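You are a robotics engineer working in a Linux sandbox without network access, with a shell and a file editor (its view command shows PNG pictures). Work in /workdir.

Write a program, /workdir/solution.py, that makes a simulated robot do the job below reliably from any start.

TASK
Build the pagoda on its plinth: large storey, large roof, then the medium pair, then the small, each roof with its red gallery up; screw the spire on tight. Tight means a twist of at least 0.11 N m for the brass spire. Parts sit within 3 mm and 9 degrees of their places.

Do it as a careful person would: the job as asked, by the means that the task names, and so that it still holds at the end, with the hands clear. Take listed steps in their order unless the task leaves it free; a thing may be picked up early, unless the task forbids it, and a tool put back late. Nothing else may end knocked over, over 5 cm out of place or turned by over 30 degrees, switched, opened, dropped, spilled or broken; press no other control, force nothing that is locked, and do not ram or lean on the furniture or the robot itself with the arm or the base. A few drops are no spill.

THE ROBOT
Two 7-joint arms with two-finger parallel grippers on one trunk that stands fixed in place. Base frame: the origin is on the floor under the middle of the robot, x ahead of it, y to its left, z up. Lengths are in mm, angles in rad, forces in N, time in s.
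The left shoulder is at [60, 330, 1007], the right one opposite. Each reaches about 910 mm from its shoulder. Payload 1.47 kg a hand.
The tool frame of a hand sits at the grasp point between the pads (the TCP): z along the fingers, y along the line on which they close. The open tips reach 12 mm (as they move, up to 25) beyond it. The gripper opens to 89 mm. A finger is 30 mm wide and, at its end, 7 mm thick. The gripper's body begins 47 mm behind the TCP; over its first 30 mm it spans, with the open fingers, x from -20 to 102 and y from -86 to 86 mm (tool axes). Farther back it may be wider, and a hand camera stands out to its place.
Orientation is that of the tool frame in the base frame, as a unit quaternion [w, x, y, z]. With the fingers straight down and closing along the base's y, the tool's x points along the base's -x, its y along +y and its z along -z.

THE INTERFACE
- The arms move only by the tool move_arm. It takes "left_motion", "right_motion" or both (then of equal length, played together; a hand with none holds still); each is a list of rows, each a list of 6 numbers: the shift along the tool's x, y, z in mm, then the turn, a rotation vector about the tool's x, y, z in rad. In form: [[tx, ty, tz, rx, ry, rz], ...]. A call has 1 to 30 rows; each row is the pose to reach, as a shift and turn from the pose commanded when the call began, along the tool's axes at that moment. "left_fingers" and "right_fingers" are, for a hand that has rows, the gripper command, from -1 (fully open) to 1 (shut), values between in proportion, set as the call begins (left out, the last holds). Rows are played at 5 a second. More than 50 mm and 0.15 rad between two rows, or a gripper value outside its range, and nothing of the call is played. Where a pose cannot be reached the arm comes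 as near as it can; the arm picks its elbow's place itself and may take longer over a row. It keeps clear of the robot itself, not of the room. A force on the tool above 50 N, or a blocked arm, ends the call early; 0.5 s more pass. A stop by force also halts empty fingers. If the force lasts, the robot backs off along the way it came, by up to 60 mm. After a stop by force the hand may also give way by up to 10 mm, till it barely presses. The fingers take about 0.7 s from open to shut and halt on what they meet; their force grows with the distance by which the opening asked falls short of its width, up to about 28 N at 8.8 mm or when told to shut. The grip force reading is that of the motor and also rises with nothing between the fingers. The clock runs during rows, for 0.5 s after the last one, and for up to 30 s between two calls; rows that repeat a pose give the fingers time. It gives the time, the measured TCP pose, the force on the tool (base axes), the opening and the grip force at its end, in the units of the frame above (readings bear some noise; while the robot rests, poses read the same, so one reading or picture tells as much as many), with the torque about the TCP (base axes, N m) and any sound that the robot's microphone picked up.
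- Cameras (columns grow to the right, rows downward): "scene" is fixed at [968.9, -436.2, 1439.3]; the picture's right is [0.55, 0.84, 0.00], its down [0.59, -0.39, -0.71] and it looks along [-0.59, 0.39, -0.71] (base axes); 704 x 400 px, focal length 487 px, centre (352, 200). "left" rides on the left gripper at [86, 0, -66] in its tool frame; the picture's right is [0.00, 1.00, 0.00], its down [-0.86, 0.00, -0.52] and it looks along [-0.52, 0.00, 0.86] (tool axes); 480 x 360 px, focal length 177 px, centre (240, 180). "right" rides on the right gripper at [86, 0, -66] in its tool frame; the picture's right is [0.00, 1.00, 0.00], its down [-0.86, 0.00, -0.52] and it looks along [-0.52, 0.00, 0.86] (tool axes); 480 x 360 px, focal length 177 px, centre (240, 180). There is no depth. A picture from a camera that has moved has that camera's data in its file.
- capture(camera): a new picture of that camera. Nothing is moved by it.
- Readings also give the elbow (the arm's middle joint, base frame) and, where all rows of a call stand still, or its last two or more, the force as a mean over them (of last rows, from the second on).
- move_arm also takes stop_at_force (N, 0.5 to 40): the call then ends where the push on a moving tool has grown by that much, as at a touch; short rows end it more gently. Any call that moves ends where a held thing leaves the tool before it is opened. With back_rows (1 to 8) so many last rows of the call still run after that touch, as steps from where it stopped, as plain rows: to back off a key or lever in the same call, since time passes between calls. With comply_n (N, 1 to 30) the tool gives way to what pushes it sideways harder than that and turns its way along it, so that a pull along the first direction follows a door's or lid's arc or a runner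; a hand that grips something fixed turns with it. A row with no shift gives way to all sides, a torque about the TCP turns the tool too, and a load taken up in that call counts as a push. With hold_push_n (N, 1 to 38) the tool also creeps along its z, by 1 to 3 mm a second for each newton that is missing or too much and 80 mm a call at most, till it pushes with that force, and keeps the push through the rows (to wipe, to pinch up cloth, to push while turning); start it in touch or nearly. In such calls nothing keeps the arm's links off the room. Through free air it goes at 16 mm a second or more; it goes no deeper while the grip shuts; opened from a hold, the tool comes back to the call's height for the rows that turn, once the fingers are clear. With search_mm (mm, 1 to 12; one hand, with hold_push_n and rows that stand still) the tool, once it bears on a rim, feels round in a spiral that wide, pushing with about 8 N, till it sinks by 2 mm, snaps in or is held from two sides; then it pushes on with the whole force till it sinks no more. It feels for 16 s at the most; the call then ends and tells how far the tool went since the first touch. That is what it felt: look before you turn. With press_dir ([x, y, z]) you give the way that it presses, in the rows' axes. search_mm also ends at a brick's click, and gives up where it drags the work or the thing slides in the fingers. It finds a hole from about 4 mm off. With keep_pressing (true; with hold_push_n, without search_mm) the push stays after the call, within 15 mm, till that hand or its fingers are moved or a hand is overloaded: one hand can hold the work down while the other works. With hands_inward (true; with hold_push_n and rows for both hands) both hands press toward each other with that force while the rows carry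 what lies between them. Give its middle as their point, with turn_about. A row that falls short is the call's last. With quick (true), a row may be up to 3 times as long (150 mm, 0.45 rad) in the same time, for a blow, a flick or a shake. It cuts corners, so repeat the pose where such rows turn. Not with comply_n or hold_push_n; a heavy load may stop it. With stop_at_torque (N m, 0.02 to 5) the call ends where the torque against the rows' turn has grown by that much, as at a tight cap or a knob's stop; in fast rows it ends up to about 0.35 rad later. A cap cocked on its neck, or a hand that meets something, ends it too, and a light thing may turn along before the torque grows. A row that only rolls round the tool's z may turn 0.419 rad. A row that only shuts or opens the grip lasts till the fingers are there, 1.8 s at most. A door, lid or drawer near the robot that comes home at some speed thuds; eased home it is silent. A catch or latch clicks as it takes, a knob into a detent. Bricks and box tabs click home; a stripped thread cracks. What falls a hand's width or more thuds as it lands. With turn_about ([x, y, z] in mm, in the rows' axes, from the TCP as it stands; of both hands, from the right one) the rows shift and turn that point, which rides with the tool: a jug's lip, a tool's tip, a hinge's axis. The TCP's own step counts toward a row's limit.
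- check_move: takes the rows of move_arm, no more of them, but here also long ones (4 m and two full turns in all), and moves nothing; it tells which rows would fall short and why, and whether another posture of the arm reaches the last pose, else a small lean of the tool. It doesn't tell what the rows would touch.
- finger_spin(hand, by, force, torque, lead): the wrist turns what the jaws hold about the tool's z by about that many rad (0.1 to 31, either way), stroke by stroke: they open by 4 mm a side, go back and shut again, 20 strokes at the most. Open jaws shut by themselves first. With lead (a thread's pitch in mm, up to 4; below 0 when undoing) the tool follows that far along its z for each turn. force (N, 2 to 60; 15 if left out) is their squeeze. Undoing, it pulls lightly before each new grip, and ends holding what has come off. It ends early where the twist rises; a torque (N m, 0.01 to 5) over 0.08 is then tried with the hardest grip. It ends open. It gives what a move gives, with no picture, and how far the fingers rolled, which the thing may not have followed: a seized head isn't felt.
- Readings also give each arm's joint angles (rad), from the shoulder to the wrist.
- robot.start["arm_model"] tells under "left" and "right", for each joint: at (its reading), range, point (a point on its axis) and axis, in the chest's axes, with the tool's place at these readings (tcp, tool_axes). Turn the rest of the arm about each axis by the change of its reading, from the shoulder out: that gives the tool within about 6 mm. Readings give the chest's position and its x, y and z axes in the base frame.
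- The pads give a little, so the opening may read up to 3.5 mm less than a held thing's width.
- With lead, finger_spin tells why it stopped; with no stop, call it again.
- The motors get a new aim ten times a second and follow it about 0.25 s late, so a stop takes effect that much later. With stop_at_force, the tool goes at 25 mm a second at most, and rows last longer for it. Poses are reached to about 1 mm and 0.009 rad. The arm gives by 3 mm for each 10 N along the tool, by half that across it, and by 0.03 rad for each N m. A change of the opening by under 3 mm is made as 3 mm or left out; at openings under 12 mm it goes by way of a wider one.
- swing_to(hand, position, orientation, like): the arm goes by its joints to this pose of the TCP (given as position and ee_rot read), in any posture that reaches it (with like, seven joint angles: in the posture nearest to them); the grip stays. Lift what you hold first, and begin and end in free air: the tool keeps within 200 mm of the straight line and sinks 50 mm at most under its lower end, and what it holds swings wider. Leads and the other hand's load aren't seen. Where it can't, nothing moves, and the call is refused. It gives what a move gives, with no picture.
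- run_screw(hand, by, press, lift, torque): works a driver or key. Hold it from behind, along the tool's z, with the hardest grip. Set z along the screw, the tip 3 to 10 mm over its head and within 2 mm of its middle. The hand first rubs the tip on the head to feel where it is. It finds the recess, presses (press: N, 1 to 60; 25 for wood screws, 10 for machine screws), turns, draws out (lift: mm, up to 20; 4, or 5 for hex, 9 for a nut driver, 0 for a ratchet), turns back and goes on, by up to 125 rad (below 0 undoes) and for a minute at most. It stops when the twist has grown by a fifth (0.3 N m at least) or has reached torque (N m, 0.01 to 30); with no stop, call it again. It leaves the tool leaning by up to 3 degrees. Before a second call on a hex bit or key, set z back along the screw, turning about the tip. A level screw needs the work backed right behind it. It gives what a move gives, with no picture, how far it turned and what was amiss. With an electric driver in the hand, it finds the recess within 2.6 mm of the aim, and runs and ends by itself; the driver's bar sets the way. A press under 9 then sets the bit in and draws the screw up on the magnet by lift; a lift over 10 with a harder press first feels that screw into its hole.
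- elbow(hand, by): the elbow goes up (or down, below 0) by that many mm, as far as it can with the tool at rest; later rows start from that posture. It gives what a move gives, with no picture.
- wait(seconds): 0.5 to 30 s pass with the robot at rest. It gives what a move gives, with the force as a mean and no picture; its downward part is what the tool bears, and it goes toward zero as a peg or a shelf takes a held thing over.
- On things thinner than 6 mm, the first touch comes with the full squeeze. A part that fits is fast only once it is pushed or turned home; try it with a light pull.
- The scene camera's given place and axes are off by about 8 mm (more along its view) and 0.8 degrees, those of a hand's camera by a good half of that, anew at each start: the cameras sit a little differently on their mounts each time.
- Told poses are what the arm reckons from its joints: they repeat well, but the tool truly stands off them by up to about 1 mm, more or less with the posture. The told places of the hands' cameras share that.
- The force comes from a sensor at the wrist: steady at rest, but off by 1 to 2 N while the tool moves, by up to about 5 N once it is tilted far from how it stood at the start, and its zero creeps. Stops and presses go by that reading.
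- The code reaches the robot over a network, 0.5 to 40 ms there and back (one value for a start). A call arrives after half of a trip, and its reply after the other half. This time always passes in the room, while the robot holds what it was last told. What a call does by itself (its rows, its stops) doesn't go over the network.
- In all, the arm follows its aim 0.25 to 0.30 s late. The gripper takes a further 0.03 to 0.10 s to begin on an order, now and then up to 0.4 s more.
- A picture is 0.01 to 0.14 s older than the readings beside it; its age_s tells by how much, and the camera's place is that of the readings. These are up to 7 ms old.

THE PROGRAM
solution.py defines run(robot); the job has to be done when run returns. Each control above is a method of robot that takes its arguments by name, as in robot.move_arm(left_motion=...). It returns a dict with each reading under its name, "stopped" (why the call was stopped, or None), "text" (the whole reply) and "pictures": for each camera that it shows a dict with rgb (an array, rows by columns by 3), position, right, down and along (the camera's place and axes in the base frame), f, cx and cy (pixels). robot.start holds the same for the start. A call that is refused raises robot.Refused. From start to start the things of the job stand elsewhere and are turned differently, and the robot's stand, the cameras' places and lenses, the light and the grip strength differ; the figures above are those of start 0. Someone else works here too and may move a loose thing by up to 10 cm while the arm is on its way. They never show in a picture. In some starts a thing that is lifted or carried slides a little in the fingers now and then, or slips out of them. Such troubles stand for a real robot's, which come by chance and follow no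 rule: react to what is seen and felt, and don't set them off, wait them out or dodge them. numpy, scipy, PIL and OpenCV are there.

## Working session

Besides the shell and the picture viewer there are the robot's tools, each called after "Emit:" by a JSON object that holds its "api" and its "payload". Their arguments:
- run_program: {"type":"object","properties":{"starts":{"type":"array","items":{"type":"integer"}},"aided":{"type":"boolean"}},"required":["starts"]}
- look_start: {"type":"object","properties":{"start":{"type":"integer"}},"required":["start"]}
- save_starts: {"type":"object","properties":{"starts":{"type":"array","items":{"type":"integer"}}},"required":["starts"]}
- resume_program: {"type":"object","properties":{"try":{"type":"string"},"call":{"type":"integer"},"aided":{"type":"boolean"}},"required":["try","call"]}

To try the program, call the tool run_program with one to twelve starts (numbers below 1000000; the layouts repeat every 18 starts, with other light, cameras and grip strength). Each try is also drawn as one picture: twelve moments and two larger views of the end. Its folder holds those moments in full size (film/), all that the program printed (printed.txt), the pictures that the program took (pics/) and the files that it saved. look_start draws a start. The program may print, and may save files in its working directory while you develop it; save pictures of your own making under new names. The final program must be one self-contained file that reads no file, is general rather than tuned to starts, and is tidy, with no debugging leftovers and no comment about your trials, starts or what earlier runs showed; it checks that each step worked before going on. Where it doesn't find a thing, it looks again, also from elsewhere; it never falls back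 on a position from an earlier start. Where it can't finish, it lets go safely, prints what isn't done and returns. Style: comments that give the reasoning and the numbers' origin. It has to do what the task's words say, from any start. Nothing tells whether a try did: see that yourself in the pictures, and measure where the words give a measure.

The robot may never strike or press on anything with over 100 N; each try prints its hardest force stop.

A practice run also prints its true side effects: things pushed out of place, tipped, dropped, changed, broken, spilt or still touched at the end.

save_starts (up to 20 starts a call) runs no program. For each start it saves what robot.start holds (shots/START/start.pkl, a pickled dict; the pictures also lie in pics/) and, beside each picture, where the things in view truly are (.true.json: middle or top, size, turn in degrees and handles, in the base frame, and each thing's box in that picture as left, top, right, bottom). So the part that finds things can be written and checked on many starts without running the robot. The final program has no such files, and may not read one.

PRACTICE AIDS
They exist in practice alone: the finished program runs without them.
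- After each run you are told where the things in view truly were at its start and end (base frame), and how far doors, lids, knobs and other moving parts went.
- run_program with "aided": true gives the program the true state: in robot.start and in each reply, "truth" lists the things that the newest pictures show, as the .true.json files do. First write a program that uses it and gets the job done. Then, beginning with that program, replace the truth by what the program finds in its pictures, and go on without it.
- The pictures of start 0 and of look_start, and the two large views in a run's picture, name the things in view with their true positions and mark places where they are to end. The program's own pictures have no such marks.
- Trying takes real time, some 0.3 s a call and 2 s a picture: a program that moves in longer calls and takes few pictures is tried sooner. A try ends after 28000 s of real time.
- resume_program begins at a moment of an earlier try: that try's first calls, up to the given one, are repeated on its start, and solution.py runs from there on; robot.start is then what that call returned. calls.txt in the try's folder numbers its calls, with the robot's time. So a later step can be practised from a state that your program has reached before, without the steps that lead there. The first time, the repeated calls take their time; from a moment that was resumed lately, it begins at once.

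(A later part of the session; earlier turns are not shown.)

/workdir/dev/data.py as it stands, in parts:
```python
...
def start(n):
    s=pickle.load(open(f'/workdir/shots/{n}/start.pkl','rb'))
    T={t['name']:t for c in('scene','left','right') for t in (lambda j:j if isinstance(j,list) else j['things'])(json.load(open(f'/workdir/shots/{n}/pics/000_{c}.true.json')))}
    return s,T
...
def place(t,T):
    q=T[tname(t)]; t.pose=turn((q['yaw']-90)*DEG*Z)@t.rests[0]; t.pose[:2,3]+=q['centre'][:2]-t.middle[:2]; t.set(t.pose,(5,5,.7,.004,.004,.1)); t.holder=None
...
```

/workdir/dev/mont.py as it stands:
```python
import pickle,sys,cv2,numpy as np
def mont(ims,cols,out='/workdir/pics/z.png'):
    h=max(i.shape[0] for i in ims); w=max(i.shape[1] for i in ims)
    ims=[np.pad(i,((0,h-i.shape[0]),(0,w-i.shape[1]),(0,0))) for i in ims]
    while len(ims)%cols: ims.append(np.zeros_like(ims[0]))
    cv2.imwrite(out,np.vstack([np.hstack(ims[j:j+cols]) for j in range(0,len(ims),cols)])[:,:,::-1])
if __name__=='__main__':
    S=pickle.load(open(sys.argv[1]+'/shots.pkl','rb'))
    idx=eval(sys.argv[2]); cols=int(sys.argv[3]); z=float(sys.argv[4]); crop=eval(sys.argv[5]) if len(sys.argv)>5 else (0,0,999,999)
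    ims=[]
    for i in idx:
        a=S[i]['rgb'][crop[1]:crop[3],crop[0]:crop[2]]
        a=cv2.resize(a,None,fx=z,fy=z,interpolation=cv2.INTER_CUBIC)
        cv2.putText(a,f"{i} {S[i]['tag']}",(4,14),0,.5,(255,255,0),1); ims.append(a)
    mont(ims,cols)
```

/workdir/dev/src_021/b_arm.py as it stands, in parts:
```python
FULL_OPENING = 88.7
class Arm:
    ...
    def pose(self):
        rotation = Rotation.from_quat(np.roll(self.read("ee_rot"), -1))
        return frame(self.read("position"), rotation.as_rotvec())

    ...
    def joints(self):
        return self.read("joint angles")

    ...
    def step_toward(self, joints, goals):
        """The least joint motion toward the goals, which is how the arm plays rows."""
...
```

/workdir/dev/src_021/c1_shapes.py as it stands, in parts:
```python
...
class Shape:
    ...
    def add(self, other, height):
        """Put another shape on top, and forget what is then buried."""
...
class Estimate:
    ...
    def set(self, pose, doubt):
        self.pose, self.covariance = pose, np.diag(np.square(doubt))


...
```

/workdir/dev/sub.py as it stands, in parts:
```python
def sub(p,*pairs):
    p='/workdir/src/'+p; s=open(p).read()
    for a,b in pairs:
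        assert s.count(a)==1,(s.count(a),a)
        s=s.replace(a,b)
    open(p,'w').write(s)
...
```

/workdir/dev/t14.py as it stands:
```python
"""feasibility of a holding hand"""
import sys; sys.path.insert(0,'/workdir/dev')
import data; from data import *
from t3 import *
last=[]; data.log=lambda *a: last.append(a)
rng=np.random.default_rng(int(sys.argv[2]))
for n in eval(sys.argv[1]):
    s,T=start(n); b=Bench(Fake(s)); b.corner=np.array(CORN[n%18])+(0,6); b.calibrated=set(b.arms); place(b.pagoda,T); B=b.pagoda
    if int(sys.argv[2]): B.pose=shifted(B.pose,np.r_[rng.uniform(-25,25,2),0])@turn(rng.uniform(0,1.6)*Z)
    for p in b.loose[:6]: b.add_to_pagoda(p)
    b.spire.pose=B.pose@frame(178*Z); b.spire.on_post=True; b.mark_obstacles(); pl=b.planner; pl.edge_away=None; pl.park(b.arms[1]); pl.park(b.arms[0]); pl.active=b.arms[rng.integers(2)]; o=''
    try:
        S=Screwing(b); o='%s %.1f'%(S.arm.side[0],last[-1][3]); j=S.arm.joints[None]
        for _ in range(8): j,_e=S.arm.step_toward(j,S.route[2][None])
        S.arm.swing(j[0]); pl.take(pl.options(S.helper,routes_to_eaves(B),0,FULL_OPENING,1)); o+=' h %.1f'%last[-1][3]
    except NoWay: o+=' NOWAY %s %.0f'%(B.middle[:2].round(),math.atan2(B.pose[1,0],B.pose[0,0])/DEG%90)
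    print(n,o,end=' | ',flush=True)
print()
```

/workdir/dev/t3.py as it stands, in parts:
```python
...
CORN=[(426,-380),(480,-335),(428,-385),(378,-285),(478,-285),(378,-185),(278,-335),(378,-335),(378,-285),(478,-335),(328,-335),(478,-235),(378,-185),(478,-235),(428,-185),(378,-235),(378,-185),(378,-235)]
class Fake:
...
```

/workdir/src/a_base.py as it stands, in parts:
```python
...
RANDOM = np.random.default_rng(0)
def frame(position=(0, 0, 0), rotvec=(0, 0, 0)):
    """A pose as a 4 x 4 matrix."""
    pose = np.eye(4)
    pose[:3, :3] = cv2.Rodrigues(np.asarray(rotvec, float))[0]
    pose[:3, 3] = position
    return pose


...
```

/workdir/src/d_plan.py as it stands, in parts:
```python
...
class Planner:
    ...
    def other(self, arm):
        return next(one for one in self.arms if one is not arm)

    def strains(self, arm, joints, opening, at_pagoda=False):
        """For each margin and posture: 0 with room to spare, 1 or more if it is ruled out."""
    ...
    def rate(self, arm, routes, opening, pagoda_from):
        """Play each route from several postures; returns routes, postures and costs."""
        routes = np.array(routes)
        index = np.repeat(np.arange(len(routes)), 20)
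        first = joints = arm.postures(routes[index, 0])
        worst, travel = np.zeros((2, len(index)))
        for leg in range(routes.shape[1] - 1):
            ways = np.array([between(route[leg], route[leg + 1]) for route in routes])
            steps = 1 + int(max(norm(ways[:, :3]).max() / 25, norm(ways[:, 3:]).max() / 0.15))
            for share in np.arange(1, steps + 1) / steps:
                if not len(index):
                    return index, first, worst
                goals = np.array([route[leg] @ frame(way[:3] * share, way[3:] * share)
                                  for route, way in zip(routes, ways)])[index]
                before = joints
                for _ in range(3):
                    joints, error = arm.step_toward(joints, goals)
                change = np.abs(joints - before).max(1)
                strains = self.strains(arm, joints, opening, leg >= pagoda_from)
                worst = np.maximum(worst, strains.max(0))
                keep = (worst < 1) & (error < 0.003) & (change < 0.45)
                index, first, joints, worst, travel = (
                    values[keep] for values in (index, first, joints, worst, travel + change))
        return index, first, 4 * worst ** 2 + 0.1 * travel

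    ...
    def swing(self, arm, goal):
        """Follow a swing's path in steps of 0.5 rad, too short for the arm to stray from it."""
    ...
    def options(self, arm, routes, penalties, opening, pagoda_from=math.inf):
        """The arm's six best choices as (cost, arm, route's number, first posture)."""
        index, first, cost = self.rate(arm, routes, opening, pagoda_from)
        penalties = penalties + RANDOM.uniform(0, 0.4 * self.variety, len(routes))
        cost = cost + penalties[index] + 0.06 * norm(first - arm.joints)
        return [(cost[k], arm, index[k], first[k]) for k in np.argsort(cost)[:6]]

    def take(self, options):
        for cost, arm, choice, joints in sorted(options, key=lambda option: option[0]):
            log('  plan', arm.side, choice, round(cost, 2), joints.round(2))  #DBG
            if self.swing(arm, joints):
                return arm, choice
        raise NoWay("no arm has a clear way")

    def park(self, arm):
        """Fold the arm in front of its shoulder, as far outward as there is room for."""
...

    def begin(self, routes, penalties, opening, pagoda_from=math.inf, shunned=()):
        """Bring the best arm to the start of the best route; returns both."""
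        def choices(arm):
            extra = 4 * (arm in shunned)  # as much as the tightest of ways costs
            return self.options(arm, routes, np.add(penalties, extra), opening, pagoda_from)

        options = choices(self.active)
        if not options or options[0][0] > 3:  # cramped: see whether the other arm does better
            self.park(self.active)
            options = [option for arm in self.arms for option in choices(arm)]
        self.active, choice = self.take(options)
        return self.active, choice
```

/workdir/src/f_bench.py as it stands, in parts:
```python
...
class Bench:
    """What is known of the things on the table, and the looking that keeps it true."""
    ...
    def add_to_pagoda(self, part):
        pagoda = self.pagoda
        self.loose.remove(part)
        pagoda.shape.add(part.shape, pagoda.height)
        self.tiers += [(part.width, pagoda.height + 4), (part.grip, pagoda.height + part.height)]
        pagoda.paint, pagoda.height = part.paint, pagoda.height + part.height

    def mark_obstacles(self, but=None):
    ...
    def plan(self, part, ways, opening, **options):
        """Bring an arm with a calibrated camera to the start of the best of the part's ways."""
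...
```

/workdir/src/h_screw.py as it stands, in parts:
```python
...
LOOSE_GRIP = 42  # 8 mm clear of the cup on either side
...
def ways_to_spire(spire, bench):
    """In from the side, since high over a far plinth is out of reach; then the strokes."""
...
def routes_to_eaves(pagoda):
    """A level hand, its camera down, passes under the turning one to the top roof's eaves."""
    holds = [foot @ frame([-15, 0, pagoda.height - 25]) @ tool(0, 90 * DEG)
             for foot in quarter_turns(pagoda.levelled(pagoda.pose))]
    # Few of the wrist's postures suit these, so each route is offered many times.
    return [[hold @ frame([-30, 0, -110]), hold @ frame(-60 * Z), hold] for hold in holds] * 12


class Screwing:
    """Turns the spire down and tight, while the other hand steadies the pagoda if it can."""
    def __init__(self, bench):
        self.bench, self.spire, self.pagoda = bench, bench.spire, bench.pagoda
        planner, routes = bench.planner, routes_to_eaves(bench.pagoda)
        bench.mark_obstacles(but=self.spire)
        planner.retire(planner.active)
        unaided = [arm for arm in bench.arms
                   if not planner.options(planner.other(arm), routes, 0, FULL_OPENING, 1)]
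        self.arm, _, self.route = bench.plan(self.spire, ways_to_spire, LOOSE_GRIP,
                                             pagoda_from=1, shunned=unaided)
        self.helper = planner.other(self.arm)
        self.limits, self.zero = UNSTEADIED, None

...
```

```bash
cd /workdir && cat dev/sub.py && python3 - <<'E'
import sys; sys.path.insert(0,'dev')
from sub import *
sub('src/d_plan.py',
("""    def begin(self, routes, penalties, opening, pagoda_from=math.inf, shunned=()):
        \"\"\"Bring the best arm to the start of the best route; returns both.\"\"\"
        def choices(arm):
            extra = 4 * (arm in shunned)  # as much as the tightest of ways costs
            return self.options(arm, routes, np.add(penalties, extra), opening, pagoda_from)
""","""    def begin(self, routes, penalties, opening, pagoda_from=math.inf, handicaps=(0, 0)):
        \"\"\"Bring the best arm to the start of the best route; returns both.\"\"\"
        def choices(arm):
            costs = np.add(penalties, handicaps[self.arms.index(arm)])
            return self.options(arm, routes, costs, opening, pagoda_from)
"""))
sub('src/h_screw.py',
("""        unaided = [arm for arm in bench.arms
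                   if not planner.options(planner.other(arm), routes, 0, FULL_OPENING, 1)]
        self.arm, _, self.route = bench.plan(self.spire, ways_to_spire, LOOSE_GRIP,
                                             pagoda_from=1, shunned=unaided)
""","""        # Each arm is charged what it costs its partner to hold on; the tightest of ways costs 6.
        holds = [planner.options(planner.other(arm), routes, 0, FULL_OPENING, 1)
                 for arm in bench.arms]
        handicaps = [(hold[0][0] if hold else 8) + RANDOM.uniform(0, 3 * planner.variety)
                     for hold in holds]
        self.arm, _, self.route = bench.plan(self.spire, ways_to_spire, LOOSE_GRIP,
                                             pagoda_from=1, handicaps=handicaps)
"""))
E
./build.sh && time OMP_NUM_THREADS=1 python3 dev/t14.py "range(18)" 0
```

```text
def sub(p,*pairs):
    p='/workdir/src/'+p; s=open(p).read()
    for a,b in pairs:
        assert s.count(a)==1,(s.count(a),a)
        s=s.replace(a,b)
    open(p,'w').write(s)
def cut(p,a,b,new):
    p='/workdir/src/'+p; s=open(p).read(); i=s.index(a); j=s.index(b,i+1) if b else len(s)
    open(p,'w').write(s[:i]+new+s[j:])
1994 solution.py
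0 r 0.7 h 0.3 | 1 r 3.5 h 0.5 | 2 r 0.7 h 0.3 | 3 l 0.7 h 1.6 | 4 r 3.1 h 0.5 | 5 l 0.7 h 1.6 | 6 l 0.7 h 2.5 | 7 l 1.0 NOWAY [ 574. -100.] 18 | 8 l 0.7 h 1.7 | 9 r 0.8 h 2.6 | 10 r 0.7 h 0.5 | 11 l 0.7 h 1.6 | 12 l 0.7 h 0.4 | 13 l 1.6 h 1.6 | 14 l 0.7 h 0.4 | 15 r 0.7 h 0.3 | 16 r 1.1 h 0.4 | 17 r 0.7 h 0.5 | Traceback (most recent call last):
  File "<stdin>", line 3, in <module>
  File "/workdir/dev/sub.py", line 2, in sub
    p='/workdir/src/'+p; s=open(p).read()
                           ~~~~^^^
FileNotFoundError: [Errno 2] No such file or directory: '/workdir/src/src/d_plan.py'

real	0m42.701s
user	0m42.344s
sys	0m0.288s
```

```bash
cd /workdir && python3 - <<'E'
import sys; sys.path.insert(0,'dev')
from sub import *
sub('d_plan.py',
("""    def begin(self, routes, penalties, opening, pagoda_from=math.inf, shunned=()):
        \"\"\"Bring the best arm to the start of the best route; returns both.\"\"\"
        def choices(arm):
            extra = 4 * (arm in shunned)  # as much as the tightest of ways costs
            return self.options(arm, routes, np.add(penalties, extra), opening, pagoda_from)
""","""    def begin(self, routes, penalties, opening, pagoda_from=math.inf, handicaps=(0, 0)):
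        \"\"\"Bring the best arm to the start of the best route; returns both.\"\"\"
        def choices(arm):
            costs = np.add(penalties, handicaps[self.arms.index(arm)])
            return self.options(arm, routes, costs, opening, pagoda_from)
"""))
sub('h_screw.py',
("""        unaided = [arm for arm in bench.arms
                   if not planner.options(planner.other(arm), routes, 0, FULL_OPENING, 1)]
        self.arm, _, self.route = bench.plan(self.spire, ways_to_spire, LOOSE_GRIP,
                                             pagoda_from=1, shunned=unaided)
""","""        # Each arm is charged what it costs its partner to hold on; the tightest of ways costs 6.
        holds = [planner.options(planner.other(arm), routes, 0, FULL_OPENING, 1)
                 for arm in bench.arms]
        handicaps = [(hold[0][0] if hold else 8) + RANDOM.uniform(0, 3 * planner.variety)
                     for hold in holds]
        self.arm, _, self.route = bench.plan(self.spire, ways_to_spire, LOOSE_GRIP,
                                             pagoda_from=1, handicaps=handicaps)
"""))
E
./build.sh && (OMP_NUM_THREADS=1 python3 dev/t14.py "range(18)" 0 & OMP_NUM_THREADS=1 python3 dev/t14.py "range(18,54)" 0 > /tmp/o2; wait; cat /tmp/o2)
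```

```text
1997 solution.py
0 r 0.9 h 0.3 | 1 r 3.7 h 0.5 | 2 r 0.9 h 0.3 | 3 l 0.9 h 1.6 | 4 r 3.3 h 0.5 | 5 l 0.9 h 1.6 | 6 l 0.9 h 2.5 | 7 l 2.9 NOWAY [ 574. -100.] 18 | 8 l 1.1 h 1.7 | 9 r 2.9 h 1.2 | 10 r 0.9 h 0.5 | 11 l 0.9 h 1.6 | 12 l 0.9 h 1.6 | 13 l 1.8 h 1.6 | 14 l 0.9 h 0.4 | 15 r 0.9 h 0.5 | 16 r 1.3 h 0.5 | 17 r 0.9 h 0.3 | 
18 r 0.9 h 0.2 | 19 r 3.8 h 0.5 | 20 r 0.9 h 0.3 | 21 l 0.9 h 1.6 | 22 r 3.3 h 0.3 | 23 l 0.9 h 0.2 | 24 l 0.9 h 2.5 | 25 l 2.5 NOWAY [ 574. -100.] 18 | 26 l 1.1 h 2.5 | 27 r 1.4 h 2.2 | 28 r 0.9 h 0.3 | 29 l 0.9 h 1.6 | 30 l 0.9 h 0.2 | 31 l 1.8 h 1.6 | 32 l 0.9 h 0.3 | 33 r 0.9 h 0.3 | 34 r 1.3 h 0.5 | 35 r 0.9 h 0.5 | 36 r 0.9 h 0.3 | 37 r 3.8 h 0.5 | 38 r 0.9 h 0.2 | 39 r 0.9 h 0.5 | 40 r 3.3 h 0.5 | 41 l 0.9 h 1.6 | 42 l 0.9 h 2.5 | 43 r 0.9 h 0.3 | 44 r 0.9 h 0.3 | 45 r 2.4 h 3.1 | 46 r 0.9 h 0.5 | 47 l 0.9 h 1.6 | 48 l 0.9 h 0.3 | 49 l 1.8 h 0.4 | 50 l 0.9 h 0.4 | 51 r 0.9 h 0.3 | 52 l 0.9 h 1.6 | 53 r 0.9 h 0.5 | 
```

```bash
cd /workdir && cat dev/t3.py | head -40; cat > /tmp/q.py <<'E'
import sys; sys.path.insert(0,'/workdir/dev')
import data; from data import *
from t3 import *
data.log=lambda *a: print(*a)
n=7
s,T=start(n); b=Bench(Fake(s)); b.corner=np.array(CORN[n%18])+(0,6); b.calibrated=set(b.arms); place(b.pagoda,T); B=b.pagoda
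for p in b.loose[:6]: b.add_to_pagoda(p)
b.spire.pose=B.pose@frame(178*Z); b.spire.on_post=True; b.mark_obstacles(); pl=b.planner; pl.park(b.arms[1]); pl.park(b.arms[0])
print(b.corner)
for a in b.arms:
    print(a.side,[(round(o[0],1),o[2]%4,o[3].round(1)) for o in pl.options(a,routes_to_eaves(B),0,FULL_OPENING,1)])
    print(a.side,[(round(o[0],1),o[2]) for o in pl.options(a,[r for *_,r in ways_to_spire(b.spire,b)],0,LOOSE_GRIP,1)])
S=Screwing(b); j=S.arm.joints[None]
for _ in range(8): j,_e=S.arm.step_toward(j,S.route[2][None])
S.arm.swing(j[0]); o=pl.options(S.helper,routes_to_eaves(B),0,FULL_OPENING,1); print(len(o)); pl.take(o)
E
OMP_NUM_THREADS=1 python3 /tmp/q.py 2>&1 | tail -30
```

```text
import sys; sys.path.insert(0,'/workdir/dev')
import data; from data import *
CORN=[(426,-380),(480,-335),(428,-385),(378,-285),(478,-285),(378,-185),(278,-335),(378,-335),(378,-285),(478,-335),(328,-335),(478,-235),(378,-185),(478,-235),(428,-185),(378,-235),(378,-185),(378,-235)]
class Fake:
    class Refused(Exception): pass
    def __init__(s,st): s.start=st
    def swing_to(s,hand,position,orientation,like): return {'stopped':None,hand+'_position':position,hand+'_ee_rot':orientation,hand+'_joint angles':like}
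def setup(n):
    s,T=start(n); rd=dict(s); r=Fake(s); arms=[Arm(r,h,rd) for h in('left','right')]; things=make_things()
    for t in things:
        q=T[tname(t)]; t.pose=turn((q['yaw']-90)*DEG*Z)@t.rests[0]; t.pose[:2,3]+=q['centre'][:2]-t.middle[:2]
    pl=Planner(arms); pl.room=furniture(np.array(CORN[n%18])+(0,7)); return arms,things,pl
if __name__=='__main__':
  last=[]
  data.log=lambda *a: last.append(a)
  for n in eval(sys.argv[1]):
    arms,(B,*parts),pl=setup(n); out=[]; t0=time.time(); import types; bn=types.SimpleNamespace(pagoda=B,corner=np.array(CORN[n%18]))
    pl.park(arms[1]); out.append('park %d %.1f'%(last[-1][2]//6*20,last[-1][3]))
    for i,p in enumerate(parts):
        pl.loose=[q.bounds for q in parts[i+1:]]; pl.pagoda=[(B.pose,[5,5,185])]+[(B.pose,[q.width/2,q.width/2,22+sum(k.height for k in parts[:j])-(12 if q.grip<q.width and j else 0)]) for j,q in enumerate([B]+parts[:i])]
        W=list(ways_to_post(p,bn))
        try:
            arm,c=pl.begin([w[2] for w in W],np.array([w[1] for w in W]),p.grip+SPARE,9); out.append('%s%s %3.0f %.1f'%(arm.side[0].upper(),'H' if c%6==5 else ' ',min(W[c][2][5][:2,3]-bn.corner),last[-1][3]))
        except NoWay: out.append('NONE   ')
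        if i<6: B.height+=p.height
    p.pose=B.pose@frame(178*Z); pl.pagoda.append(p.bounds); W=list(ways_to_spire(p,bn))
    try:
        arm,c=pl.begin([w[2] for w in W],[w[1] for w in W],LOOSE_GRIP,1); out.append('%s%-2d %.1f'%(arm.side[0].upper(),c,last[-1][3]))
    except NoWay: out.append('NONE   ')
    print('%2d'%n,' | '.join(out),'%.0fs'%(time.time()-t0),flush=True)
  plan right 12 0.07 [ 0.33 -1.03 -0.55  2.33 -0.47  1.75 -2.51]
  plan left 12 0.07 [ 0.33 -1.03 -0.55  2.33 -0.47  1.74 -2.51]
[ 378 -329]
left [(np.float64(0.2), np.int64(2), array([ 1.3,  0.7, -0. ,  1.7, -1.5,  1.6, -0.7])), (np.float64(0.2), np.int64(2), array([ 1.3,  0.7, -0.1,  1.7, -1.5,  1.6, -0.7])), (np.float64(0.2), np.int64(2), array([ 1.3,  0.7, -0. ,  1.7, -1.5,  1.6, -0.7])), (np.float64(0.2), np.int64(2), array([ 1.3,  0.7, -0.1,  1.7, -1.5,  1.6, -0.7])), (np.float64(0.2), np.int64(2), array([ 1.4,  0.7, -0.1,  1.7, -1.5,  1.5, -0.7])), (np.float64(0.2), np.int64(2), array([ 1.4,  0.7, -0.1,  1.7, -1.5,  1.5, -0.7]))]
left []
right [(np.float64(1.9), np.int64(1), array([ 1.2,  1.6, -1.3,  0.5, -0.2,  2.1, -1.4])), (np.float64(1.9), np.int64(1), array([ 1.2,  1.6, -1.2,  0.5, -0.2,  2.1, -1.4])), (np.float64(1.9), np.int64(1), array([ 1.2,  1.6, -1.2,  0.5, -0.2,  2.1, -1.4])), (np.float64(1.9), np.int64(1), array([ 1.2,  1.6, -1.2,  0.5, -0.2,  2.1, -1.4])), (np.float64(1.9), np.int64(1), array([ 1.2,  1.6, -1.2,  0.5, -0.2,  2.1, -1.4])), (np.float64(1.9), np.int64(1), array([ 1.2,  1.6, -1.2,  0.5, -0.2,  2.1, -1.4]))]
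right []
  plan left 12 0.0 [ 0.31 -1.02 -0.54  2.33 -0.46  1.74 -2.52]
  plan left 24 2.91 [ 0.62  0.49  0.02  1.3  -0.01  1.35 -0.62]
6
  plan right 37 1.88 [ 1.24  1.59 -1.27  0.45 -0.18  2.05 -1.4 ]
  plan right 9 1.9 [-1.9  -1.6   1.85  0.45 -0.17  2.05 -1.41]
  plan right 13 1.9 [-1.9  -1.6   1.85  0.45 -0.17  2.05 -1.41]
  plan right 1 1.9 [ 1.24  1.58 -1.23  0.45 -0.22  2.05 -1.39]
  plan right 29 1.9 [ 1.24  1.58 -1.23  0.45 -0.22  2.05 -1.39]
  plan right 37 1.9 [ 1.24  1.58 -1.22  0.45 -0.22  2.05 -1.39]
Traceback (most recent call last):
  File "/tmp/q.py", line 15, in <module>
    S.arm.swing(j[0]); o=pl.options(S.helper,routes_to_eaves(B),0,FULL_OPENING,1); print(len(o)); pl.take(o)
                                                                                                  ~~~~~~~^^^
  File "/workdir/src/d_plan.py", line 150, in take
    raise NoWay("no arm has a clear way")
data.NoWay: no arm has a clear way
```

```bash
cd /workdir && python3 - <<'E'
import sys; sys.path.insert(0,'dev')
from sub import *
sub('d_plan.py',
("""        worst, travel = np.zeros((2, len(index)))
""","""        worst, travel = self.strains(arm, joints, opening).max(0), np.zeros(len(index))
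"""))
sub('h_screw.py',
("""                     for hold in holds]
""","""                     for hold in holds]
        planner.active = bench.arms[np.argmin(handicaps)]
"""))
E
./build.sh && (OMP_NUM_THREADS=1 python3 dev/t14.py "range(36)" 0 & OMP_NUM_THREADS=1 python3 dev/t14.py "range(36,72)" 0 > /tmp/o2; wait; cat /tmp/o2)
```

```text
1998 solution.py
0 r 0.9 h 0.3 | 1 r 3.7 h 0.5 | 2 r 0.9 h 0.3 | 3 l 0.9 h 1.6 | 4 r 3.3 h 0.5 | 5 l 0.9 h 1.6 | 6 r 0.9 h 0.3 | 7 r 0.9 h 0.3 | 8 r 0.9 h 0.3 | 9 r 2.9 h 1.7 | 10 r 0.9 h 0.3 | 11 l 0.9 h 1.6 | 12 l 0.9 h 0.3 | 13 l 1.8 h 0.2 | 14 l 0.9 h 0.4 | 15 l 0.9 h 1.6 | 16 r 1.3 h 0.4 | 17 r 0.9 h 0.5 | 18 r 0.9 h 0.3 | 19 r 3.8 h 0.5 | 20 r 0.9 h 0.3 | 21 l 0.9 h 1.6 | 22 r 3.3 h 0.5 | 23 l 0.9 h 0.2 | 24 r 0.9 h 0.5 | 25 r 0.9 h 0.3 | 26 r 0.9 h 0.3 | 27 r 2.0 h 1.7 | 28 r 0.9 h 0.5 | 29 l 0.9 h 0.4 | 30 l 0.9 h 0.3 | 31 l 1.8 h 1.6 | 32 l 0.9 h 0.4 | 33 l 0.9 h 1.6 | 34 l 0.9 h 1.6 | 35 l 0.9 h 1.6 | 
36 r 0.9 h 0.3 | 37 r 3.8 h 0.3 | 38 r 0.9 h 0.3 | 39 l 0.9 h 1.6 | 40 r 3.4 h 0.3 | 41 l 0.9 h 1.6 | 42 r 0.9 h 0.4 | 43 r 0.9 h 0.3 | 44 r 0.9 h 0.3 | 45 r 3.3 h 2.5 | 46 r 0.9 h 0.3 | 47 l 0.9 h 1.6 | 48 l 0.9 h 1.6 | 49 l 1.8 h 0.4 | 50 l 0.9 h 0.4 | 51 l 0.9 h 1.6 | 52 l 0.9 h 2.5 | 53 r 0.9 h 0.5 | 54 r 0.9 h 0.2 | 55 r 3.8 h 0.5 | 56 r 0.9 h 0.3 | 57 l 0.9 h 1.6 | 58 r 3.4 h 0.5 | 59 l 0.9 h 0.4 | 60 r 0.9 h 0.4 | 61 r 0.9 h 0.3 | 62 r 0.9 h 0.3 | 63 r 3.4 h 2.5 | 64 r 0.9 h 0.5 | 65 l 0.9 h 1.6 | 66 l 0.9 h 0.4 | 67 l 1.8 h 1.6 | 68 l 0.9 h 1.6 | 69 l 0.9 h 2.5 | 70 r 1.3 h 0.5 | 71 l 0.9 h 1.6 | 
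```

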